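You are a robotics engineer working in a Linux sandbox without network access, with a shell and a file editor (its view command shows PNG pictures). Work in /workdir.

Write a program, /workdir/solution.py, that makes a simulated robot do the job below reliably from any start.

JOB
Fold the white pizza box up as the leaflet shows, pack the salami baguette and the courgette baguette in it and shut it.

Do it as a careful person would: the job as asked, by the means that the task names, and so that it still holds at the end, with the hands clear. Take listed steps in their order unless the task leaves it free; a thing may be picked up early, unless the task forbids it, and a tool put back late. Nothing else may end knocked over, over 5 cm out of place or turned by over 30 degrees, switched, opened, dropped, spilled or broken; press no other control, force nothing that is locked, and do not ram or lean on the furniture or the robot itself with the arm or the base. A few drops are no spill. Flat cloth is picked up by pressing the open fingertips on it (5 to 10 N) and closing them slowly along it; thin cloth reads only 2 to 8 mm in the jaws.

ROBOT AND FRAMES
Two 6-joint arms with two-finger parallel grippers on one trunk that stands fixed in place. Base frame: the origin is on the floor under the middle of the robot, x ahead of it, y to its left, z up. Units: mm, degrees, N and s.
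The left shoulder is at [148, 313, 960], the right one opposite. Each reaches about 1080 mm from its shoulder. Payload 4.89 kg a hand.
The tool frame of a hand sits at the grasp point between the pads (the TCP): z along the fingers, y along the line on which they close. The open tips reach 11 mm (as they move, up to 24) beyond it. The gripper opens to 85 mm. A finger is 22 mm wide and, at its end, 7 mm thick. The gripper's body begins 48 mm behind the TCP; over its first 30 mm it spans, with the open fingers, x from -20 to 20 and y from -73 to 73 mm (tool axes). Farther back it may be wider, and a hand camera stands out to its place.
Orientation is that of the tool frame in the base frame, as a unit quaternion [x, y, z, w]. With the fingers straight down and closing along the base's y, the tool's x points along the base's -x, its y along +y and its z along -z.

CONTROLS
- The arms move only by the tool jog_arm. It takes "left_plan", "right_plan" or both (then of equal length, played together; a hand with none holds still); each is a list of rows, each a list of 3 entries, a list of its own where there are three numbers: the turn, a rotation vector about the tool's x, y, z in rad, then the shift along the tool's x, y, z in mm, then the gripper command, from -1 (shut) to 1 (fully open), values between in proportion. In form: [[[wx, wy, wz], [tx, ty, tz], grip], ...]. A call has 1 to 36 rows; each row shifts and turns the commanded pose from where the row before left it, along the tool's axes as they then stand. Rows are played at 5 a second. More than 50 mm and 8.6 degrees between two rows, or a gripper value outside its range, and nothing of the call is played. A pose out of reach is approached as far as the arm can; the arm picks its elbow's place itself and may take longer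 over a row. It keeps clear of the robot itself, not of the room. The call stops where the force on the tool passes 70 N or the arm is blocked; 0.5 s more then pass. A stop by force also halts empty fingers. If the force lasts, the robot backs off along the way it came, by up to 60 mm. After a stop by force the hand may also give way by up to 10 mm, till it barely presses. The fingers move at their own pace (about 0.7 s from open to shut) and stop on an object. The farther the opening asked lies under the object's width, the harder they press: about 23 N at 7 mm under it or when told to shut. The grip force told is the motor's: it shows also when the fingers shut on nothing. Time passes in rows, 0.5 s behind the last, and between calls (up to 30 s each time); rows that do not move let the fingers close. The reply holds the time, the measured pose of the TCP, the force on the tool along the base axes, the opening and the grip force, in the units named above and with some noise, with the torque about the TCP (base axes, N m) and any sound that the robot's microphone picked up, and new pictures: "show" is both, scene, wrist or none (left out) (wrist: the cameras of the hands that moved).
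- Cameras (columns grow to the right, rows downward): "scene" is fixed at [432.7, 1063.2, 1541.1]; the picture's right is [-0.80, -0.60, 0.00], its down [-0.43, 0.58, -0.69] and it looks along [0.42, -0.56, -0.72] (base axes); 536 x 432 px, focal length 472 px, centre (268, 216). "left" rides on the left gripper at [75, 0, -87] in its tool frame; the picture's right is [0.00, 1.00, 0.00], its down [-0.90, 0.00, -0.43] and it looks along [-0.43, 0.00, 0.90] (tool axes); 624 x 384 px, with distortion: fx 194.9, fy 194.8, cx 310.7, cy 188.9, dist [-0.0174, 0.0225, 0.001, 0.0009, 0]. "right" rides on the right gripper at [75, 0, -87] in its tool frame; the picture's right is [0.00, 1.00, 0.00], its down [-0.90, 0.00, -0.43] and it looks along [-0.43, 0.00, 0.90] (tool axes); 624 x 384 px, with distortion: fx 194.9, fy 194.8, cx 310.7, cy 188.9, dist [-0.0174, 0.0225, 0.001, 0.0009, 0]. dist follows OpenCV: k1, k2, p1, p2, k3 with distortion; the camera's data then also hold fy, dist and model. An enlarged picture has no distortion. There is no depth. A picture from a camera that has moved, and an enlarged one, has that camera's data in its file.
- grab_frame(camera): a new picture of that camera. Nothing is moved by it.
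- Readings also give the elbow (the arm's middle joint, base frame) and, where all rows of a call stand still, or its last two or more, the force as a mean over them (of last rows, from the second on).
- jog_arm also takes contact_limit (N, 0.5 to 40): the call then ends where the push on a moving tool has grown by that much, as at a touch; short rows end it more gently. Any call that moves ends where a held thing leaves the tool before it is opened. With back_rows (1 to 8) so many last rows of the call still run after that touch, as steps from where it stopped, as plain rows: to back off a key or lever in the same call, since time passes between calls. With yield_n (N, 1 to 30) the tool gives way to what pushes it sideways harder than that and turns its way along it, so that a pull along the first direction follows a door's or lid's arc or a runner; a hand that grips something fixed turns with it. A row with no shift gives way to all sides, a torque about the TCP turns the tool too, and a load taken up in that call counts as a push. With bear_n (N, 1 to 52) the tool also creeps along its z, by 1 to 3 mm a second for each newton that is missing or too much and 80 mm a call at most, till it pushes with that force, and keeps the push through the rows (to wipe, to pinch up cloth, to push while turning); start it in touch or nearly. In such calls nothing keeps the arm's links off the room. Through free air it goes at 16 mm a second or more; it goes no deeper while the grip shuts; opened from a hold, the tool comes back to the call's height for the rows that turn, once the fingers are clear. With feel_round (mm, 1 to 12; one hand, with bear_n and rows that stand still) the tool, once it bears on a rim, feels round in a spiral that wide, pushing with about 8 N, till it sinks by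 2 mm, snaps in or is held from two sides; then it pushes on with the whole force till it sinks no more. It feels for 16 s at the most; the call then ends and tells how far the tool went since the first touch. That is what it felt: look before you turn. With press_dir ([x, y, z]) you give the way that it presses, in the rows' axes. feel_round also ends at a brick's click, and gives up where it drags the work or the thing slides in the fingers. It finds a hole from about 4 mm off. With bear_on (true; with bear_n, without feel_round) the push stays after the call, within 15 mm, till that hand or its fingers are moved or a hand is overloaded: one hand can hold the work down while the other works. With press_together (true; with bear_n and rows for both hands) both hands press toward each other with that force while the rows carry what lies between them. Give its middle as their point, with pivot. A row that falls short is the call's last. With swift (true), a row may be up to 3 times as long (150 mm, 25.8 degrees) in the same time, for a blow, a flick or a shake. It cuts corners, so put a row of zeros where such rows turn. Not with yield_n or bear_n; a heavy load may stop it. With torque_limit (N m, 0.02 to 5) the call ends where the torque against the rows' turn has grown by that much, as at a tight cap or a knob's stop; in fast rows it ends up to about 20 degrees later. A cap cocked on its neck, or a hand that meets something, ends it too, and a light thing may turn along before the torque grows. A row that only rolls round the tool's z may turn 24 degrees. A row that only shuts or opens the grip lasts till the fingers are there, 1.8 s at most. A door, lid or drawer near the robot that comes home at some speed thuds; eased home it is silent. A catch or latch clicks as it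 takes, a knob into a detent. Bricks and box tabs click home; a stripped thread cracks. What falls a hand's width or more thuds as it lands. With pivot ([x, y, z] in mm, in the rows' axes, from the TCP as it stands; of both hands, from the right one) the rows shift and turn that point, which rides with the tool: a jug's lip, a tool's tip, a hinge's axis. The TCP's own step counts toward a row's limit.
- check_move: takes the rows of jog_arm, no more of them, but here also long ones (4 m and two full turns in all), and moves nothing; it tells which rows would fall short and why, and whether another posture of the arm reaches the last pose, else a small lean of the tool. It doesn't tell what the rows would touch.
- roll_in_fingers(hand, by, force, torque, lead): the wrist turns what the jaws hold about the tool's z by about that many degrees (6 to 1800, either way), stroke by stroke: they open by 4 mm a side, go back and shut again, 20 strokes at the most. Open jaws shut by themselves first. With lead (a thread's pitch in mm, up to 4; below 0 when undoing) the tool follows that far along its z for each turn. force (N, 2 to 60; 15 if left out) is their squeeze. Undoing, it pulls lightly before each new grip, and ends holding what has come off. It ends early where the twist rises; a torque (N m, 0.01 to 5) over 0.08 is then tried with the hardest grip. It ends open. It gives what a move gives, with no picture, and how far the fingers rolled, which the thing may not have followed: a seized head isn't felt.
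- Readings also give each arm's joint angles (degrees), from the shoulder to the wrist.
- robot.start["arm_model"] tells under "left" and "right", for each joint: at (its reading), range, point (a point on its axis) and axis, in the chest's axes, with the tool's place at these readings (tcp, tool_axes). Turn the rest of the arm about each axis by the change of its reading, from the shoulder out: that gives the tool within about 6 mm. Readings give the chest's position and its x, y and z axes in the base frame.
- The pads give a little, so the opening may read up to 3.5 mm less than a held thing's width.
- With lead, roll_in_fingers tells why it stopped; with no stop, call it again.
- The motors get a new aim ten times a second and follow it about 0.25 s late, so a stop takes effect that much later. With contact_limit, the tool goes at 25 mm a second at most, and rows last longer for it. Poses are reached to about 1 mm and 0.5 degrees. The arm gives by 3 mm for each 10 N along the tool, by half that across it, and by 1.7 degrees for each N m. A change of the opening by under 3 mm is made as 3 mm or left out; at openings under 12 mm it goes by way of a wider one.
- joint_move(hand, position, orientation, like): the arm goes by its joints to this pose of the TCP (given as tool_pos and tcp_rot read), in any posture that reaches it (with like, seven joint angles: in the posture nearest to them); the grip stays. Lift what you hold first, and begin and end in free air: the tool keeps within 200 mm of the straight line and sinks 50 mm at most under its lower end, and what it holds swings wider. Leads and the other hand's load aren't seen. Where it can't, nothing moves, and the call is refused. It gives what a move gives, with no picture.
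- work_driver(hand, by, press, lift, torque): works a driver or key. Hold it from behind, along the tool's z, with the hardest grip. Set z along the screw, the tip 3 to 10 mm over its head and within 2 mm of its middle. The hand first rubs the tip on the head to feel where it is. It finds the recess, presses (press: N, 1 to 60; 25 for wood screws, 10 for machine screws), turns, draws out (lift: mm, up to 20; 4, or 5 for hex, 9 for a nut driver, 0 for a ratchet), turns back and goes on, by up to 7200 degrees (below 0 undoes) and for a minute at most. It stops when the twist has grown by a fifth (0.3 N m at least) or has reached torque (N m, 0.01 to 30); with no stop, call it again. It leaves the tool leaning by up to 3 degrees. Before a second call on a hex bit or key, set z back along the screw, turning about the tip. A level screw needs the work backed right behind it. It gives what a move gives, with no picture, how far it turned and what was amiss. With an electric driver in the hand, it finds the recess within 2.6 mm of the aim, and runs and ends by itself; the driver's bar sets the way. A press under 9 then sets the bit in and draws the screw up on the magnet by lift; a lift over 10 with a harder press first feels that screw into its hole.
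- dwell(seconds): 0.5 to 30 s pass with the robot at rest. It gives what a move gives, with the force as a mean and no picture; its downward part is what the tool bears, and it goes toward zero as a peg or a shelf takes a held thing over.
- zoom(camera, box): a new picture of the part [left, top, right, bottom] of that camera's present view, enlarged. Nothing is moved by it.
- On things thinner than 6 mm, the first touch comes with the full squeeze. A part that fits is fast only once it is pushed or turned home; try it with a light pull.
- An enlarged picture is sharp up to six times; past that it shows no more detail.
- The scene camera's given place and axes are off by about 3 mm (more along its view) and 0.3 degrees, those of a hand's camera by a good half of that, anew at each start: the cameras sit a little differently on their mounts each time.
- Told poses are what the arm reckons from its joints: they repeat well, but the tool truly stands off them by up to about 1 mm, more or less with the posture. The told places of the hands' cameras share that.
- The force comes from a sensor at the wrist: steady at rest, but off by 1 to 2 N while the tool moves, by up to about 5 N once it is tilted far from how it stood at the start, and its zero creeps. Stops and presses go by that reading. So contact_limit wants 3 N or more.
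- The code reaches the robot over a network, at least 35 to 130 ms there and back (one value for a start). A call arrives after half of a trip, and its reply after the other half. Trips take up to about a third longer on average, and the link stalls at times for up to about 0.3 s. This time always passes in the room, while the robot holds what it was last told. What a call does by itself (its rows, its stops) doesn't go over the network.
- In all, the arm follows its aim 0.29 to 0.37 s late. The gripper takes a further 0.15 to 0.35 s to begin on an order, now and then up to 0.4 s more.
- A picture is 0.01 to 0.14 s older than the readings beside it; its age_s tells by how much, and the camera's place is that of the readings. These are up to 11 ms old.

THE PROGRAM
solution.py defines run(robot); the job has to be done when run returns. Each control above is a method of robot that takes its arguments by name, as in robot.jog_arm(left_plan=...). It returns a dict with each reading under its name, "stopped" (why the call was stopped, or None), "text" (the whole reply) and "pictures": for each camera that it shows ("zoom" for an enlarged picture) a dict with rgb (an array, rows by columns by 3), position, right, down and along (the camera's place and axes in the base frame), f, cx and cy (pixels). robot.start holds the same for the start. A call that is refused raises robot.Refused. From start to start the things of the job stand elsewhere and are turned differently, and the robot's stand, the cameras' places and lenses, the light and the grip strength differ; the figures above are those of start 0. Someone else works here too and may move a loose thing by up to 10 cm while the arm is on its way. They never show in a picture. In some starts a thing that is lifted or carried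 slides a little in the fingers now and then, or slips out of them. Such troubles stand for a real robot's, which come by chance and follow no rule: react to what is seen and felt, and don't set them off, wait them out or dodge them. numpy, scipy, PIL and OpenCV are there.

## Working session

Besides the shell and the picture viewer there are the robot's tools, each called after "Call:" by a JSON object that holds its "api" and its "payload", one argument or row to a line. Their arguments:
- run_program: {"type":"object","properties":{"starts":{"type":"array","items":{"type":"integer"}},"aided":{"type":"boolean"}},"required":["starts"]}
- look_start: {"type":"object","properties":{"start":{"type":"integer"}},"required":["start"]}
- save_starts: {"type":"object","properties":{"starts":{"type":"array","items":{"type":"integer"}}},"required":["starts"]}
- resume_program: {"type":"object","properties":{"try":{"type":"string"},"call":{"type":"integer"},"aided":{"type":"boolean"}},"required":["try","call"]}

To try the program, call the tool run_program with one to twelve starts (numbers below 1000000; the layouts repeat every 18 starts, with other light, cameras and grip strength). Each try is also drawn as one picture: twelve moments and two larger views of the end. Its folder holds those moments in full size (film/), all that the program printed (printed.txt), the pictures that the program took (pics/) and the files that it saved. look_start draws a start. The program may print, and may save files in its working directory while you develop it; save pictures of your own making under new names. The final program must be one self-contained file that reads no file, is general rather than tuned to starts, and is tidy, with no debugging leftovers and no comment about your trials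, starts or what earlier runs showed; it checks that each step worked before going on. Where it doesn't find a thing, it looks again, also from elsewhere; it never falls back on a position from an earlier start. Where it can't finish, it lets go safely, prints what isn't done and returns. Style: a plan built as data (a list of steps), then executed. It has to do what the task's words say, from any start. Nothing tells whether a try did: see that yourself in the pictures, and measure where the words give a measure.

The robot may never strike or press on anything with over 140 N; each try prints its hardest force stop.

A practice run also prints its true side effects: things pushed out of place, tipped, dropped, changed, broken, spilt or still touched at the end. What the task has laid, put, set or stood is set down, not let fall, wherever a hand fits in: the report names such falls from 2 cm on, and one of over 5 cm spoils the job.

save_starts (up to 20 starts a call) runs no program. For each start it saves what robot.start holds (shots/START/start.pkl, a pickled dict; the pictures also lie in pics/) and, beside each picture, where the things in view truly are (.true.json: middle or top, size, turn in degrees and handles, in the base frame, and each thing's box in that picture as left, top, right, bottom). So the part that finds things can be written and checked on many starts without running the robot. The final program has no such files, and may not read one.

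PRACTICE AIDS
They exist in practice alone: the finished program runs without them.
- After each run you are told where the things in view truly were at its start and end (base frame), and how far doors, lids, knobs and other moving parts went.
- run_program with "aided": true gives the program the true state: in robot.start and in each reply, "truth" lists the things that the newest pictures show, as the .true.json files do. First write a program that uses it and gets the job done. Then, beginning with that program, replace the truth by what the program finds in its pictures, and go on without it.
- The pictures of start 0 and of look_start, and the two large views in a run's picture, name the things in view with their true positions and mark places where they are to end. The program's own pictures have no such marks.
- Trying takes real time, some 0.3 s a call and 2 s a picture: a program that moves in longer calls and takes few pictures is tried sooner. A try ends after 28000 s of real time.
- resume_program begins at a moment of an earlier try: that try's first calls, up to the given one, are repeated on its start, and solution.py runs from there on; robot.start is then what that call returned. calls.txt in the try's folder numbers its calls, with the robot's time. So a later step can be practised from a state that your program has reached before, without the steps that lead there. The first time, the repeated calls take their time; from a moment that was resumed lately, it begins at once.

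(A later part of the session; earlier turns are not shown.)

```bash
cd /workdir && cat src/d_job.py
```

```text
# ---------------------------------------------------------------- moving and holding the box

# Where the box lies for each part of the work: its distance from the table's edge, its y and its turn.
# What is gripped by its faces has to overhang the table, and what is pressed on has to lie on it.
# The second row is the change that keeps it in reach, for every 50 mm that the table stands beyond x = 600.
STATIONS = {
    "walls": ((65, 525, -30), (-20, 0, 0)),
    "tabs": ((115, 498, -30), (0, -12, 0)),
    "lid": ((85, 460, 18), (-25, -12, 5)),
    "wing": ((118, 460, 0), (-5, 0, 0)),
    "filling": ((110, 455, 14), (-8, -5, 0)),
}
BOARD_REACH = (95, 70)  # how far round a baguette its board may reach, with a margin


def clear_y(job, places):
    """The least y at which the box is clear of the baguettes' board in all these places."""
    rim = np.vstack([apply(job.box.at((x, 0, yaw)).frame(name), EDGES[name].points)
                     for x, _, yaw in places for name in EDGES])
    boards = [np.linalg.inv(food.frame) for food in job.served]
    for y in max(place[1] for place in places) + np.arange(0, 100, 4):
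        if not any(np.all(np.abs(apply(board, rim + y * Y)[:, :2]) < BOARD_REACH, axis=1).any() for board in boards):
            break
    return y


def station(job, name):
    x, y, yaw = np.array([1, np.clip((job.edge - 600) / 50, 0, 1.3)]) @ STATIONS[name]
    return np.array([job.edge + x, clear_y(job, [(job.edge + x, y, yaw)]), yaw])


def lies_at(job, name):
    return np.all(np.abs(job.box.place - station(job, name)) < (12, 30, 5))


def slide(job, hand, goal, lift=0.0, pace=8):
    """Move the box, round the board, with a hand that has hold of it."""
    start = job.box.place
    lane = clear_y(job, np.linspace(start, goal, 7))
    keys = [start, goal]
    if lane > max(start[1], goal[1]):
        keys[1:1] = [np.array([x, lane, yaw]) for x, _, yaw in keys]
    counts = [int(np.abs((b - a) / (pace, pace, 2)).max()) + 1 for a, b in zip(keys, keys[1:])]
    hold = np.linalg.inv(job.box.base) @ hand.aim
    job.box = job.box.at(goal)
    hand.move([(raised(job.box.at(k).base @ hold, lift), None) for k in [start, *ramp(keys, counts)]]
              + [(job.box.base @ hold, None), STILL])


def pin_floor(job):
    """Press two fingertips of the left hand on the box's floor, which also tells the table's height."""
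    hand, width = job.left, 50
    spot = job.box.base @ placed(DOWN, (15, 20, CARD - 0.5), (0, 0, tip(width)))
    hand.reach(raised(spot, 14), width)
    if not hand.move([(raised(spot, -16), None, 1)], touch=4):
        raise Trouble("the left hand felt no box under it")
    height = hand.pose[2, 3] - spot[2, 3]
    job.box = Box(*job.box.place, job.box.z + height, job.box.angles)
    hand.move([(raised(spot, height - 6), None, 2), STILL])


def survey(job):
    job.right.travel(RIGHT_REST)
    job.box = job.search("blank", lambda picture: find_box(picture, job.box, turn=60, place=IN_SPACE))
    job.edge = job.search("table's edge", lambda picture: find_table_edge(picture, job.box.z), LOOKOUTS[1:])
    job.served = [job.find_food(name) for name in (SALAMI, COURGETTE)]


def calibrate(job):
    """Find how the camera sits on the hand. Its error cancels between two views turned opposite ways."""
    pin_floor(job)
    job.left.rise(60)
    box = job.box
    views = [job.view(box.place, box.yaw - 90), job.view(box.middle, box.yaw), job.view(box.place, box.yaw + 90)]
    fits = [find_box(picture, box, place=IN_SPACE) for picture in views]
    if None in fits or np.abs([fit.place - box.place for fit in fits]).max() > 20:
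        raise Trouble("the views of the blank disagree")
    true = np.array([*(fits[0].place + fits[2].place)[:2] / 2, box.z])
    job.mount = views[1].camera @ (true - fits[1].base[:3, 3])


def side_crease(box, name):
    return box.crease(name, -50)


def overhang(job):
    return job.edge - side_crease(job.box, "near").frame[0, 3]


def drag_blank(job):
    """Pull the flat blank under two fingertips until its near side overhangs the table."""
    x, y, yaw = job.box.place + (1.06 * (overhang(job) - 10), 0, 0)
    pin_floor(job)
    slide(job, job.left, np.array([x, clear_y(job, [(x, max(y, 530), yaw)]), yaw]), pace=4)
    job.left.rise(60)


def carry(job, name):
    """Move the box to a station by its near side."""
    job.free_right()
    hand, grasp = job.left, job.box.crease("near").pinch(job.box["near"], 24)
    hand.reach(backed(grasp, 45), 26)
    hand.move([(grasp, None, 8)])
    hand.grip(SHUT)
    hand.expect(1.5, 6, "side")
    slide(job, hand, station(job, name), lift=1)
    hand.let_go(24)


def vise(job):
    """The right hand grips the flat inner wall where it overhangs the table."""
    if job.hold != "vise":
        job.free_right()
        hand, grasp = job.right, job.box.base @ placed(rot(X, 90) @ DOWN, (-20, -168, CARD / 2), (0, 0, tip(CARD)))
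        hand.travel(raised(backed(grasp, 100), 100), backed(grasp, 70), width=40)
        hand.move([(grasp, None, 15)])
        job.hold = "vise"
        hand.grip(SHUT)
        hand.expect(1.5, 6, "inner wall")


def clamp(job, y=-47):
    """The right hand grips the near side of the tray."""
    if job.hold != "clamp":
        job.free_right()
        hand = job.right
        grasp = placed(dipped(job.box, 45), apply(job.box.base, (-91.5, y, 32)), (0, 0, tip(CARD)))
        hand.travel(raised(backed(grasp, 60), 80), raised(grasp, 35), width=30)
        hand.move([(grasp, None, 10)])
        job.hold = "clamp"
        hand.grip(SHUT)
        hand.expect(1.5, 8, "side wall")


def dipped(box, dip):
    """The right hand pointing at the front wall, dipping by an angle."""
    return box.base[:3, :3] @ rot(X, 90 - dip) @ rot(Z, 90) @ DOWN


def on_wall_top(box, along, inset, dip):
    """The shut right fingers with their lower edge on top of the front wall, inset from its crease."""
    return placed(dipped(box, dip), apply(box.base, (along, inset - 96.5, WALL_TOP - 1)), (11, 0, tip(SHUT)))


# ---------------------------------------------------------------- folding

def sweep(hand, pose_at, keys, counts, width=None, **options):
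    """Move through the poses that a function gives from key to key."""
    return hand.move([(pose_at(*np.atleast_1d(k)), width) for k in ramp(keys, counts)], **options)


def overbend(hand, pose_at, start, peak, seconds):
    """Bend a gripped panel to a peak, hold it there, and ease it back to where it will rest."""
    rest = SET * peak
    sweep(hand, pose_at, [start, peak], [int(abs(peak - start) / 4) + 1])
    hand.wait(seconds)
    sweep(hand, pose_at, [peak, rest], [int((peak - rest) / 5) + 1])
    return rest


def take(hand, crease, angle, slope, radius):
    """Slide the jaws at a slope over a panel's free edge, and grip the panel at that slope."""
    overlap = crease.length - radius
    spread = overlap * sind(slope - angle) / cosd(slope - angle)
    width = max(spread + 14, 26)
    under = (crease.point(angle, crease.length, -1) - overlap * np.array([cosd(slope), 0, sind(slope)])
             + (width - spread - 6) / 2 * np.array([sind(slope), 0, -cosd(slope)]))
    astride, grasp = crease.jaws(slope, width, under, finger=1), crease.pinch(slope, radius)
    hand.reach(backed(astride, overlap + 10), width, above=25)
    hand.move([(astride, None, 10), STILL, (backed(grasp, tip(width) - tip(CARD)), None, 5), (grasp, SHUT)])
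    hand.grip(SHUT)
    hand.expect(1.5, 6, "card")


def fold_side(job, name):
    hand, angle, radius, crease = job.left, job.box[name], 22, side_crease(job.box, name)
    slope = max(angle, 40 if name == "near" else 54)
    if name == "far" and angle < 35:
        vise(job)
        flat, tilt = job.right.aim, job.box.base @ about(np.array([-91.5, 0, 0]), Y, -10) @ np.linalg.inv(job.box.base)
        job.right.move([(tilt @ flat, None)], turn=2.5)
        take(hand, crease.moved(tilt), angle, max(angle, slope - 10), radius)
        job.right.move([(flat, 30)] + [STILL] * 3)
        job.hold = "open"
        hand.move([(crease.pinch(slope, radius), None, 8)])
    else:
        take(hand, crease, angle, slope, radius)
    rest = overbend(hand, lambda a: crease.pinch(a, radius), slope, 149, 15)
    hand.let_go(24)
    job.box = job.box.bent(**{name: rest})


def fold_ear(job, name):
    vise(job)
    hand, panel = job.left, PANELS[name]
    side, end = np.sign(panel.hinge[0]), panel.out[1]
    hold = placed(axes(-end * Z, -side * X), (side * 119.5, end * 137.2, CARD / 2), (0, 0, tip(CARD)))

    def pinch(angle):
        return job.box.bent(**{name: angle}).frame(name) @ hold

    start = job.box[name]
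    hand.reach(backed(pinch(start), 40), 26)
    hand.move([(pinch(start), None, 12)])
    hand.grip(SHUT)
    hand.expect(1.5, 6, "ear")
    rest = overbend(hand, pinch, start, 152, 10)
    hand.let_go(14, 50)
    job.box = job.box.bent(**{name: rest})


def crease_inner_wall(job):
    """Bend the inner wall's crease first, or the front wall would roll over at the other crease alone."""
    job.free_right()
    crease, angle = job.box.crease("inner", -10), job.box["inner"]
    slope = max(angle, 40)
    take(job.left, crease, angle, slope, 21)
    overbend(job.left, lambda a: crease.pinch(a, 21), slope, 90, 3)
    job.left.let_go(30)
    job.box = job.box.bent(inner=45)


def on_inner_wall(front, top, inner, radius):
    """A point in the middle of the inner wall's card, in the frame of the front wall's crease."""
    angles, lengths = np.cumsum([front, top, inner]), (PANELS["front"].length, PANELS["top"].length, radius)
    return np.array([cosd(angles) @ lengths, 0, CARD / 2 + sind(angles) @ lengths])


def press_tabs_home(hand, touch, limit):
    """Press on the rolled wall, harder and harder, and lift off. Returns whether its tabs were heard to click."""
    hand.sounds, unloaded, clicked = "", hand.wait(1), False
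    for depth in range(6, 46, 3):
        hand.move([(raised(touch, -depth), None, 2), STILL], give=50)
        force = np.linalg.norm(hand.wait(0.5) - unloaded)
        if "click" in hand.sounds and not clicked:
            clicked, limit = True, np.clip(force + 15, 38, 55)
        if force > limit:
            break
        if hand.pose[2, 3] < touch[2, 3] - 8:
            raise Trouble("the right hand missed the rolled wall")
    hand.wait(5 if clicked else 0.5)
    hand.move([(raised(touch, 6), None, 5), STILL])
    return "click" in hand.sounds


def lock_front_wall(job, crease, start):
    """The left hand, astride the standing front wall, squeezes the inner wall down over the ears.
    Then the right one presses the tabs home."""
    left, right = job.left, job.right

    def squeeze(angle):
        top = np.interp(angle, (235, 260, 270), (13, 50, 60))
        point = on_inner_wall(90, top, angle - 90 - top, 33) + CARD / 2 * np.array([sind(angle), 0, -cosd(angle)])
        slope = np.interp(angle, (180, 225), (78, 90))
        width = np.interp(angle, (180, 205), (8, 0)) + (CARD / 2 - point[0]) / sind(slope)
        return crease.jaws(slope, width, point, finger=-1), width

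    left.move([squeeze(a) for a in np.linspace(start, 270, 25)[1:]])
    left.settle()
    left.expect(9, 18, "rolled wall")
    job.box = job.box.bent(front=90, top=90, inner=90)
    slide(job, left, station(job, "tabs"))
    touch = on_wall_top(job.box, -50, 7.5, 26)
    if job.hold is None:
        right.travel(raised(backed(touch, 60), 40), width=SHUT)
        job.hold = "thumb"
    right.move([(raised(touch, 15), None, 10), (raised(touch, 6), None, 5)])
    # A light hold lets the inner wall slide down; a firmer one draws tabs that have missed back to their slots.
    for width, limit in ((left.opening, 36), (7, 45), (5.5, 55), (7, 55)):
        left.grip(width)
        job.clicked = press_tabs_home(right, touch, limit)
        if job.clicked:
            break
    job.free_right()
    left.let_go(30)
    job.box = job.box.bent(**TRAY) if job.clicked else job.box.bent(front=52, top=38, inner=72)


def roll_front_wall(job):
    """The left hand pins the box while the right one pushes on the inner wall, which stands the front wall up."""
    job.free_right()
    pin_floor(job)
    left, right = job.left, job.right
    pushed, squeezed = job.box.crease("front", -55), job.box.crease("front", 35)

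    def push(front, top, inner, dip, gap=0.0):
        inner = max(inner, job.box["inner"])
        angle = front + top + inner
        outward = np.array([sind(angle), 0, -cosd(angle)])
        point = apply(pushed.frame, on_inner_wall(front, top, inner, 22) + (5.5 + gap) * outward)
        return placed(dipped(job.box, dip), point, (7 * np.clip(-4 * cosd(angle - dip), -1, 1), 0, tip(SHUT) - 4))

    keys = [(0, 0, 48, 0), (25, 6, 60, 0), (55, 8, 68, 0), (93, 10, 76, 15), (94, 13, 82, 26)]
    start = push(*keys[0], gap=8)
    right.travel(raised(backed(start, 80), 80), backed(start, 40), width=SHUT)
    job.hold, job.loose = "thumb", branch("front")
    right.move([(start, None, 15)])
    sweep(right, push, keys, (8, 8, 10, 4))
    left.rise(100)
    astride = squeezed.jaws(78, 48, (-34, 0, 59), finger=-1)
    left.travel(raised(astride, 40), width=48)
    left.move([(astride, None, 10), (raised(astride, -5), None, 3), STILL])
    right.move([(backed(raised(right.aim, 20), 20), None, 5)])
    lock_front_wall(job, squeezed, 186)


def reroll_front_wall(job):
    """A front wall that has sprung back is curled already, so the left hand stands it up by its ridge."""
    clamp(job, -15)
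    hand, box, crease = job.left, job.box, job.box.crease("front", 65)

    def fork(front, angle, radius, gap=0):
        upper = on_inner_wall(front, box["top"], angle - front - box["top"], radius)
        across, _, down = crease.point(front, 35, -1) - upper
        width = np.hypot(across, down) + gap
        return crease.jaws(np.degrees(np.arctan2(across, -down)), width, upper, finger=-1), width

    low = min(box["front"], 54) - 4
    keys = [(low, low + 112, 38, 12), (low, low + 112, 38, 0), (80, 190, 38, 0), (90, 205, 33, 0)]
    first, width = fork(*keys[0])
    hand.reach(backed(first, 30), width)
    hand.move([(first, None, 5)] + [fork(*k) for k in ramp(keys, (4, 12, 6))])
    job.free_right()
    lock_front_wall(job, crease, 205)


def catch(hand, crease_at, radius, slope, heights, swing=0):
    """Push the lid down with one fingertip on a panel of it, then shut the other finger under that panel."""
    low = crease_at(heights[1])
    width = (low.length + 8 - radius) / sind(slope)
    pinned = low.jaws(slope, width, low.point(0, radius, 1), -1, swing)

    def pin(angle):
        return pose(p=apply(crease_at(angle).frame, low.point(0, radius, 1))
                    - apply(low.frame, low.point(0, radius, 1))) @ pinned

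    hand.reach(raised(pin(heights[0]), 10), width, above=25)
    sweep(hand, pin, [heights[0] + 1, heights[1]], [8])
    hand.move([(low.jaws(slope, 2 * width / 3, low.point(slope / 3, radius, 1), -1, swing), SHUT),
               (low.jaws(slope, CARD, low.point(slope, radius, 1), -1, swing), SHUT)])
    hand.grip(SHUT)
    hand.expect(1.5, 6, "card")


def raise_lid(job):
    """Stand the back wall and the lid up by the near wing, which works their creases in."""
    job.loose = ["back", "flap", "near wing", "far wing"]
    clamp(job)
    hand, box, slope, radius, swing = job.left, job.box, 40, 17, 25

    def wing(back, lid=0):
        return box.bent(back=back, lid=lid).crease("near wing", -5)

    def pinch(back, lid):
        return wing(back, lid).pinch(slope, radius, swing)

    catch(hand, wing, radius, slope, (box["back"] + 10, 0.7), swing)
    sweep(hand, pinch, [(0.7, 0), (20, 10), (88, 10)], (6, 18))
    hand.wait(2)
    sweep(hand, pinch, [(88, 10), (40, 0)], [10])
    hand.let_go(30)
    job.box = box.bent(back=32)


def fold_lid_panel(job, name, along, radius, slope, low, high, peak):
    """Fold a wing or the flap, with the lid pushed down to low degrees for the grip and at high for the bend."""
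    clamp(job)
    hand, box = job.left, job.box

    def crease_at(back):
        return box.bent(back=back, lid=0).crease(name, along)

    def pinch(angle):
        return crease_at(np.interp(angle, (slope, 95), (low, high))).pinch(angle, radius)

    if box[name] < 35:
        catch(hand, crease_at, radius, slope, (box["back"] + box["lid"] + 5, low))
        start = slope
    else:
        start = max(box[name], slope)
        crease = box.crease(name, along)
        take(hand, crease, box[name], start, radius)
        hand.move([(pinch(start), None, 8)], turn=3)
    rest = overbend(hand, pinch, start, peak, 6)
    hand.move([(crease_at(max(high, 20)).pinch(rest, radius), None, 10)], turn=3)
    hand.let_go(20)
    job.box = box.bent(**{name: rest})


def press_wing(job, name):
    """With the lid on the table, press a standing wing over by its edge, farther than a grip can bend it."""
    clamp(job)
    hand, box, side = job.left, job.box, PANELS[name].out[0]
    start, peak, lifted = box[name], 163, box["back"] + box["lid"] + 4

    def on_edge(back, angle, depth):
        crease = box.bent(back=back, lid=0).crease(name)
        point = crease.point(angle, crease.length) + (0, 0, CARD / 2 * abs(cosd(angle)) - depth)
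        lean = rot(Y, side * np.interp(angle, (60, 115), (18, 0)))
        return placed(box.base[:3, :3] @ lean @ DOWN, apply(crease.frame, point), (3 * side, 0, tip(SHUT)))

    hand.reach(on_edge(lifted, start, -20), SHUT)
    sweep(hand, on_edge, [(lifted, start, -20), (lifted, start, 0), (0, start, 0), (0, start, 3.5)], (2, 8, 2))
    sweep(hand, on_edge, [(0, start, 3.5), (0, 100, 3.5), (0, peak, 2)], (8, 16))
    hand.wait(10)
    sweep(hand, on_edge, [(0, peak, 1), (0, 108, 0), (lifted, 105, -5)], (9, 6))
    hand.rise(30)
    job.box = box.bent(**{name: SET * peak})


# ---------------------------------------------------------------- packing and shutting

def pick(job, name):
    """Take a baguette by its sides, closing only until it is felt. Returns the turn of the hand against the box."""
    hand, wide = job.left, 72
    food = job.find_food(name)
    for _ in range(3):
        turn = wrap(food.yaw - job.box.yaw, 180)
        above = placed(rot(Z, job.box.yaw + turn) @ DOWN, apply(food.frame, (0, 0, FOOD[2] + 20)), (0, 0, tip(wide)))
        hand.reach(above, wide, above=60)
        aimed, food = food, job.glance_at_food(name)
        if np.hypot(food.x - aimed.x, food.y - aimed.y) < 5 and abs(wrap(food.yaw - aimed.yaw, 180)) < 8:
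            break
    else:
        raise Trouble("it does not lie still")
    if not hand.move([(raised(above, -12), None, 3), (raised(above, -FOOD[2] - 40), None, 1)], touch=3.5):
        raise Trouble("the left hand felt nothing under it")
    if hand.pose[2, 3] - tip(wide) > job.box.z + FOOD[2] - 3:
        raise Trouble("a finger came down on top of something")
    hand.move([(raised(hand.aim, tip(FOOD[1]) - tip(wide) + 4), None, 3)])
    for width in FOOD[1] - np.arange(0.7, 3.6, 0.4):
        hand.grip(width + 4)
        hand.grip(width)
        if hand.squeeze() > 1.3:
            break
    job.carrying = True
    return turn


def pack(job, name):
    def check_hold():
        x, y, z = hand.pose[:3, 3]
        food = find_baguettes(job.snap(FOOD_WINDOW), z - tip(FOOD[1]) - 4).get(name)
        if food is None or np.hypot(food.x - x, food.y - y) > 20:
            raise Trouble("it is not in the fingers")

    job.free_right()
    hand, box = job.left, job.box
    side = -next(iter(job.packed.values()), -1)
    turn = pick(job, name)
    goal = box.base @ placed(rot(Z, np.copysign(90, turn)) @ DOWN, (40 * side, 0, CARD + 3), (0, 0, tip(FOOD[1])))
    height = box.z + WALL_TOP + 18 + tip(FOOD[1])
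    hand.rise(height - hand.aim[2, 3])
    check_hold()
    hand.travel(raised(goal, height - goal[2, 3]), pace=20)
    job.food[name] = Food(*goal[:2, 3], box.yaw + 90, box.z + CARD)
    check_hold()
    if hand.move([(raised(goal, 12), None, 3)], touch=4):
        raise Trouble("it does not go in")
    hand.move([(goal, None, 3), STILL])
    hand.grip(FOOD[1] + 8)
    job.carrying = False
    hand.rise(80)


def thumb(job):
    """The right hand presses on the near corner of the front wall, clear of the lid's way."""
    job.free_right()
    hand, touch = job.right, on_wall_top(job.box, -86, 5.5, 32)
    hand.travel(raised(backed(touch, 60), 80), raised(touch, 15), width=SHUT)
    job.hold = "thumb"
    hand.move([(raised(touch, 5), None, 5), (touch, None, 2)])
    hand.bear_down(18)
    if np.linalg.norm((hand.pose - touch)[:3, 3]) > 7:
        raise Trouble("the right hand missed the front wall")


def shut_lid(job):
    """The left hand brings the lid over and steers its flap in behind the front wall; the right holds the tray.
    The back wall has to stand before the wings come down, so a lid that has sprung up again is pushed low down."""
    hand, box = job.left, job.box
    across, span, flap = 20, 58, max(box["flap"], 66) - 6

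    def hook(back, lid, reach, tilt, width):
        """One finger behind the lid, reaching that far past its end. It gets under it off the table's edge."""
        x = np.interp(back + lid, (10, 60), (-60, across))
        frame, R = box.bent(back=back, lid=lid).frame("lid"), box.base[:3, :3] @ rot(X, -tilt) @ DOWN
        if back + lid < 90 and reach < span:
            return placed(R, apply(frame, (x, 329.5, 0)), (0, width / 2, tip(width) - reach)), width
        return placed(R, apply(frame, (x, 329.5 - reach, 0)), (0, width / 2, tip(width))), width

    def fork(lid, flap):
        """One fingertip on the lid and the other on the flap."""
        shape = box.bent(back=88, lid=lid, flap=flap)
        upper, lower = apply(shape.frame("lid"), (across, 328 - span, 0)), apply(shape.frame("flap"), (across, 350, 0))
        width = np.linalg.norm(upper - lower)
        way = (upper - lower) / width
        return placed(axes(way, np.cross(way, box.base[:3, 0])), (upper + lower) / 2, (0, 0, tip(width))), width

    def tilt_of(M):
        return np.degrees(np.arcsin(-box.base[:3, 1] @ M[:3, 2]))

    def follow(way):
        if hand.move(way + [STILL], touch=14):
            raise Trouble("the lid jams")

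    if box["lid"] < 20:
        keys = [(a - min(a / 7, 10), min(a / 7, 10), 16, np.clip(90 - a, 0, 45), 70)
                for a in np.linspace(box["back"] + box["lid"] - 2, 98, 28)]
        keys += ramp([keys[-1], (88, 22, 30, 35, 85), (88, 35, span, 42, 85), (88, 60, span, 25, 85)], (8, 8, 8))
        tuck = [(62, flap), (64, 78), (72, 118), (83, 118)]
    else:
        keys = [(box["back"] - 10, box["lid"], 135, 55, SHUT)]
        keys += ramp([keys[0], (84, 58, 135, 35, SHUT), (88, 66, span, 25, SHUT), (88, 69, span, 20, 85)], (12, 12, 8))
        tuck = [(70, flap), (71, 85), (75, 118), (83, 118)]
    behind, width = hook(*keys[0])
    gripping, guiding = fork(*tuck[0]), fork(*tuck[-1])
    keys += ramp([keys[-1], (88, tuck[0][0], span, tilt_of(gripping[0]), 85)], [4])
    hand.travel(box.base @ pose(DOWN, (0, 280, 290)), width=width)
    thumb(job)
    hand.reach(backed(behind, 40), width, above=50)
    job.box, job.loose = box.bent(back=49, lid=45), ["back", "lid", "flap"]
    hand.move([(behind, None, 10)] + [hook(*k) for k in keys] + [gripping, STILL, STILL], turn=4)
    follow([fork(*k) for k in ramp(tuck, (5, 14, 10))])
    keys = [(83, span, tilt_of(guiding[0]), guiding[1]), (83, span, 5, 85), (92, span, 3, 85)]
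    hand.move([hook(88, *k) for k in ramp(keys[:2], [6])] + [STILL] * 2)
    job.free_right()
    follow([hook(88, *k) for k in ramp(keys[1:], [6])])
    hand.move([(raised(hand.aim, -5), None, 2), STILL, STILL, (raised(hand.aim, 10), None, 3)])
    hand.rise(60)
    job.box = box.bent(back=88, lid=93, flap=87)


def press_lid(job):
    hand, width = job.left, 50
    spot = job.box.base @ placed(rot(Z, -90) @ DOWN, (0, -50, WALL_TOP), (0, 0, tip(width)))
    hand.reach(raised(spot, 45), width)
    hand.move([(raised(spot, -10), None, 2), STILL], touch=15)
    hand.rise(60)
    job.box = job.box.bent(back=88, lid=93)
```

```bash
cd /workdir && cat src/a_geo.py src/b_hand.py
```

```text
"""Fold the pizza box as its leaflet shows, pack both baguettes and shut it.

Card springs back, so every fold is bent past its angle until it rests where it is wanted. The left hand
folds and looks, the right hand holds. PLAN at the end lists the steps, each with the test that it must pass.
Units are mm, degrees, N and s; a pose is a 4 x 4 matrix in the base frame.
"""
from collections import namedtuple
from contextlib import suppress

import cv2
import numpy as np
from scipy import ndimage
from scipy.spatial.transform import Rotation


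class Trouble(Exception):
    """A step did not go as planned."""


# ---------------------------------------------------------------- poses

X, Y, Z = np.eye(3)
DOWN = np.diag([-1.0, 1.0, -1.0])


def sind(a):
    return np.sin(np.radians(a))


def cosd(a):
    return np.cos(np.radians(a))


def wrap(a, period=360):
    return (a + period / 2) % period - period / 2


def rot(axis, angle):
    return Rotation.from_rotvec(np.multiply.outer(np.radians(angle), axis)).as_matrix()


def pose(R=np.eye(3), p=(0, 0, 0)):
    M = np.zeros(np.broadcast_shapes(np.shape(R)[:-2], np.shape(p)[:-1]) + (4, 4))
    M[..., :3, :3], M[..., :3, 3], M[..., 3, 3] = R, p, 1
    return M


def apply(M, points):
    return np.asarray(points, float) @ M[:3, :3].T + M[:3, 3]


def about(point, axis, angle):
    R = rot(axis, angle)
    return pose(R, point - R @ point)


def placed(R, point, tool_point):
    """The pose with orientation R that puts a point of the tool at a point in space."""
    return pose(R, np.asarray(point, float) - R @ tool_point)


def axes(y, z):
    return np.stack([np.cross(y, z), y, z], 1)


def raised(M, height):
    return pose(p=(0, 0, height)) @ M


def backed(M, distance):
    return M @ pose(p=(0, 0, -distance))


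def ramp(keys, counts):
    """Even steps from key to key, without the first key."""
    return [k for a, b, n in zip(keys, keys[1:], counts) for k in np.linspace(a, b, n + 1)[1:]]


def tip(width):
    """How far the fingertips stand beyond the TCP at this opening."""
    return np.sqrt(57.5 ** 2 - (width / 2 - 5.6) ** 2) - 33.0


# ---------------------------------------------------------------- the box

CARD = 3.0
SET = 0.6  # the share of a long-held bend that a crease keeps
WALL_TOP = 50.5

# Flat coordinates: origin under the middle of the floor, y toward the lid, x away from the robot.
# Each panel has its parent, a point of its crease, the way it extends from there, its size and its cut edges.
Panel = namedtuple("Panel", "parent hinge out length breadth cuts")


def mirrored(*lines):
    return list(lines) + [[(-x, y) for x, y in reversed(line)] for line in lines]


def side_panels(name, s):
    def cut(*line):
        return [[(s * x, y) for x, y in line[::s]]]
    return {
        name: Panel("floor", (91.5 * s, 0), (s, 0), 48.3, 176, cut((139.8, -93), (139.8, 95))),
        name + " front ear": Panel(name, (116 * s, -93.2), (0, -1), 60.6, 40, cut(
            (94.9, -96), (94.9, -153.2), (128, -153.2), (138, -133.2), (138, -96))),
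        name + " back ear": Panel(name, (116 * s, 93.2), (0, 1), 57.0, 40, cut(
            (138, 97), (138, 130), (128, 150), (94.9, 150), (94.9, 97))),
        name + " wing": Panel("lid", (87.6 * s, 260), (s, 0), 39.8, 124, cut(
            (88, 151.2), (97.9, 154.9), (105.9, 161.3), (112.4, 168.5), (119.7, 180.4), (127.4, 196),
            (127.4, 307), (88, 323))),
    }


PANELS = {
    "floor": Panel(None, (0, 0), (0, 1), 0, 0, mirrored([(32, -87.6), (69, -87.6)], [(69, -91), (32, -91)])),
    "front": Panel("floor", (0, -96.5), (0, -1), 47.8, 176, mirrored([(93, -144.3), (93, -100)])),
    "top": Panel("front", (0, -144.3), (0, -1), 6.7, 176, []),
    "inner": Panel("top", (0, -151), (0, -1), 47.2, 172, [[(-32, -197.6), (32, -197.6)]] + mirrored(
        [(35, -200.5), (67, -200.5)], [(70, -197.6), (86.5, -197.6), (89, -151)])),
    "back": Panel("floor", (0, 96.5), (0, 1), 48.5, 176, mirrored([(92, 98), (92, 145)])),
    "lid": Panel("back", (0, 145), (0, 1), 183.0, 172, []),
    "flap": Panel("lid", (0, 328), (0, 1), 42.0, 160, [[(82.5, 331), (70.5, 369.3), (-70.5, 369.3), (-82.5, 331)]]),
    **side_panels("near", -1),
    **side_panels("far", 1),
}
HINGES = [name for name in PANELS if name != "floor"]
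Edge = namedtuple("Edge", "points outward")


def sample_cuts(lines, spacing=4.0):
    """Points along cut edges, which run anticlockwise round their panel, and the way out of it at each."""
    points, outward = [], []
    for line in lines:
        for a, b in zip(np.array(line, float), np.array(line[1:], float)):
            length = np.linalg.norm(b - a)
            count = max(1, int(length / spacing))
            points += [(*(a + (b - a) * (k + 0.5) / count), 0) for k in range(count)]
            outward += [((b - a)[1] / length, (a - b)[0] / length, 0)] * count
    return Edge(np.array(points), np.array(outward))


EDGES = {name: sample_cuts(panel.cuts) for name, panel in PANELS.items() if panel.cuts}


class Box:
    """Where the box lies, and the angle of each crease. With arrays for some of these, it is a row of guesses."""

    def __init__(self, x, y, yaw, z, angles=None):
        self.x, self.y, self.yaw, self.z = x, y, yaw, z
        self.angles = dict.fromkeys(HINGES, 0.0) if angles is None else angles
        self.base = pose(rot(Z, yaw), np.stack(np.broadcast_arrays(x, y, z), -1))

    def __getitem__(self, name):
        return self.angles[name]

    @property
    def place(self):
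        return np.array([self.x, self.y, self.yaw])

    @property
    def middle(self):
        """The point of the table under the middle of the box as it is now folded."""
        along = np.concatenate([apply(self.at((0, 0, 0)).frame(name), EDGES[name].points)[:, 1] for name in EDGES])
        return apply(self.base, (0, (along.min() + along.max()) / 2, 0))

    def at(self, place):
        return Box(*place, self.z, self.angles)

    def bent(self, **angles):
        return Box(self.x, self.y, self.yaw, self.z, {**self.angles, **angles})

    def nudged(self, x=0, y=0, yaw=0, z=0, **turns):
        angles = {name: angle + turns.get(name, 0) for name, angle in self.angles.items()}
        return Box(self.x + x, self.y + y, self.yaw + yaw, self.z + z, angles)

    def frame(self, name):
        """From a panel's flat coordinates to the base frame."""
        panel = PANELS[name]
        if panel.parent is None:
            return self.base
        axis = np.array([panel.out[1], -panel.out[0], 0.0])
        return self.frame(panel.parent) @ about(np.array([*panel.hinge, CARD / 2]), axis, self[name])

    def crease(self, name, along=0.0):
        panel = PANELS[name]
        out = np.array([*panel.out, 0.0])
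        across = np.cross(Z, out)
        local = pose(np.stack([out, across, Z], 1), np.array([*panel.hinge, 0]) + along * across)
        return Crease(self.frame(panel.parent) @ local, panel.length, out[1] - out[0])


class Crease(namedtuple("Crease", "frame length hand")):
    """Poses of the left tool at a crease. Its frame has x along the unbent panel and z off the inner face."""

    def moved(self, M):
        return self._replace(frame=M @ self.frame)

    @staticmethod
    def point(angle, radius, face=0):
        """A point of the panel: face is 1 on the inside, -1 on the outside and 0 in the middle of the card."""
        lift = face * CARD / 2
        return np.array([radius * cosd(angle) - lift * sind(angle), 0,
                         CARD / 2 + radius * sind(angle) + lift * cosd(angle)])

    def jaws(self, slope, width, point, finger=0, swing=0):
        """Jaws across the crease, the fingers at a slope as a panel would be. The inner fingertip (finger -1),
        the outer one (1) or their middle (0) is at point; swing leans the tool along the crease."""
        R = axes(self.hand * np.array([sind(slope), 0, -cosd(slope)]), -np.array([cosd(slope), 0, sind(slope)]))
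        return self.frame @ placed(R @ rot(Y, swing), point, [0, self.hand * finger * width / 2, tip(width)])

    def pinch(self, angle, radius, swing=0):
        """Holding the panel by its faces, with the fingertips at a radius from the crease."""
        return self.jaws(angle, CARD, self.point(angle, radius), swing=swing)


# ---------------------------------------------------------------- the baguettes

FOOD = (132.0, 50.0, 22.0)
TOPPING = (114.0, 40.0, 20.5)
SALAMI, COURGETTE = "salami baguette", "courgette baguette"


class Food(namedtuple("Food", "x y yaw z")):
    """Where a baguette lies: its middle, the way it points and the height of its underside."""

    @property
    def frame(self):
        return pose(rot(Z, self.yaw), (self.x, self.y, self.z))

# ---------------------------------------------------------------- the hands

SHUT = 0.0
STILL = (None, None)


class Hand:
    """One arm. It keeps the pose last commanded, since the robot takes its moves as steps from there."""

    def __init__(self, robot, side):
        self.robot, self.side = robot, side
        self.reply = robot.start
        self.sounds = ""
        if side + "_tool_pos" not in self.reply:
            self.wait(0.5)
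        self.aim = self.pose
        self.opening = self.width

    @property
    def pose(self):
        turn = Rotation.from_quat(self.reply[self.side + "_tcp_rot"])
        return pose(turn.as_matrix(), self.reply[self.side + "_tool_pos"])

    @property
    def width(self):
        return self.reply[self.side + "_grip_width"]

    def note(self, reply):
        self.reply = reply
        self.sounds += str(reply.get("heard", ""))

    def wait(self, seconds):
        """Rest, and return the mean force on the tool."""
        self.note(self.robot.dwell(seconds=seconds))
        return np.array(self.reply[self.side + "_mean force"])

    def squeeze(self):
        """The grip force, as the mean of a few readings."""
        return np.mean([self.robot.dwell(seconds=0.5)[self.side + "_gripper_force"] for _ in range(3)])

    def sample(self, way, turn):
        """Cut waypoints (pose, opening[, mm a row]) into rows; None keeps the pose or the opening."""
        rows, last, last_width = [], self.aim, self.opening
        for goal, width, *pace in way:
            goal = last if goal is None else goal
            width = last_width if width is None else width
            spin = Rotation.from_matrix(last[:3, :3].T @ goal[:3, :3]).as_rotvec()
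            shift = goal[:3, 3] - last[:3, 3]
            need = max(np.linalg.norm(shift) / (pace[0] if pace else 40), np.degrees(np.linalg.norm(spin)) / turn)
            for u in np.linspace(0, 1, max(1, int(np.ceil(need - 1e-6))) + 1)[1:]:
                rows.append((pose(last[:3, :3] @ cv2.Rodrigues(u * spin)[0], last[:3, 3] + u * shift),
                             last_width + u * (width - last_width)))
            last, last_width = goal, width
        return rows

    def plan(self, rows):
        steps = [np.linalg.inv(a) @ b for a, (b, _) in zip([self.aim] + [r[0] for r in rows], rows)]
        return [[Rotation.from_matrix(D[:3, :3]).as_rotvec().tolist(), D[:3, 3].tolist(),
                 float(np.clip(width / 42.5 - 1, -1, 1))] for D, (_, width) in zip(steps, rows)]

    def move(self, way, turn=7.5, touch=None, give=15):
        """Follow the waypoints. With touch (N), stop at a push that strong and return True.
        The tool may end short by give, else the move has failed."""
        rows = self.sample(way, turn)
        options = {} if touch is None else {"contact_limit": touch}
        for _ in range(len(rows) + 12):
            part, rows = rows[:36], rows[36:]
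            self.note(self.robot.jog_arm(**{self.side + "_plan": self.plan(part)}, **options))
            stop = self.reply["stopped"]
            self.aim, self.opening = part[-1]
            if stop:
                done = int(stop.split("row ")[1].split()[0].strip(":,;")) if "row " in stop else len(part)
                self.aim, self.opening = self.pose, part[min(done, len(part)) - 1][1]
                if "held thing" in stop:
                    rows = part[min(done, len(part)) - 1:] + rows
                elif touch is not None and "blocked" not in stop:
                    return True
                else:
                    raise Trouble(f"the {self.side} hand was {stop}")
            elif np.linalg.norm(self.pose[:3, 3] - self.aim[:3, 3]) > give:
                self.aim = self.pose
                raise Trouble(f"the {self.side} hand fell short of its goal")
            if not rows:
                return False
        raise Trouble(f"the {self.side} hand keeps being stopped")

    def travel(self, *goals, width=None, pace=40):
        """Go through free air, leaning and turning separately so that the wrist never winds up, and take the
        pose that was reached as the start of the next move."""
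        way, last = [], self.aim
        for goal in goals:
            a, b = self.split(last), self.split(goal)
            count = int(max(np.linalg.norm((b - a)[:3]) / pace, np.linalg.norm((b - a)[3:]) / 7.5)) + 1
            way += [(self.join(k), width) for k in ramp([a, b], [count])]
            last = goal
        self.move(way + [STILL], turn=8.5)
        self.aim = self.pose

    def reach(self, goal, width, above=80):
        """Come down to a pose from above."""
        self.travel(raised(goal, above), width=width)
        self.move([(goal, None, 25)])

    def bear_down(self, force):
        """Press down, and keep pressing while the other hand works."""
        self.note(self.robot.jog_arm(**{self.side + "_plan": self.plan([(self.aim, self.opening)] * 12)},
                                     bear_n=force, bear_on=True, press_dir=(-self.aim[2, :3]).tolist()))
        self.aim = self.pose

    def rise(self, height):
        self.move([(raised(self.aim, min(height, 15)), None, 5), (raised(self.aim, height), None, 25)])

    @staticmethod
    def split(M):
        """A pose as position, lean from the vertical and turn about it."""
        axis = np.cross(-Z, M[:3, 2])
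        lean = axis / max(np.linalg.norm(axis), 1e-9) * np.degrees(np.arccos(np.clip(-M[2, 2], -1, 1)))
        spin = rot(lean, -1) @ M[:3, :3] @ DOWN.T
        return np.array([*M[:3, 3], *lean[:2], np.degrees(np.arctan2(spin[1, 0], spin[0, 0]))])

    @staticmethod
    def join(k):
        return pose(rot([k[3], k[4], 0], 1) @ rot(Z, k[5]) @ DOWN, k[:3])

    def grip(self, width):
        """Set the opening and wait until the fingers have stopped."""
        self.opening = width
        self.move([STILL] * 4)
        self.settle()

    def settle(self):
        for _ in range(4):
            before = self.width
            self.wait(0.5)
            if abs(self.width - before) < 0.4:
                return

    def expect(self, low, high, what):
        if not low <= self.width <= high:
            raise Trouble(f"the {self.side} hand holds no {what}: the fingers stand at {self.width:.1f} mm")

    def let_go(self, width, back=60):
        self.grip(width)
        self.move([(backed(self.aim, back), None, 15)])
```

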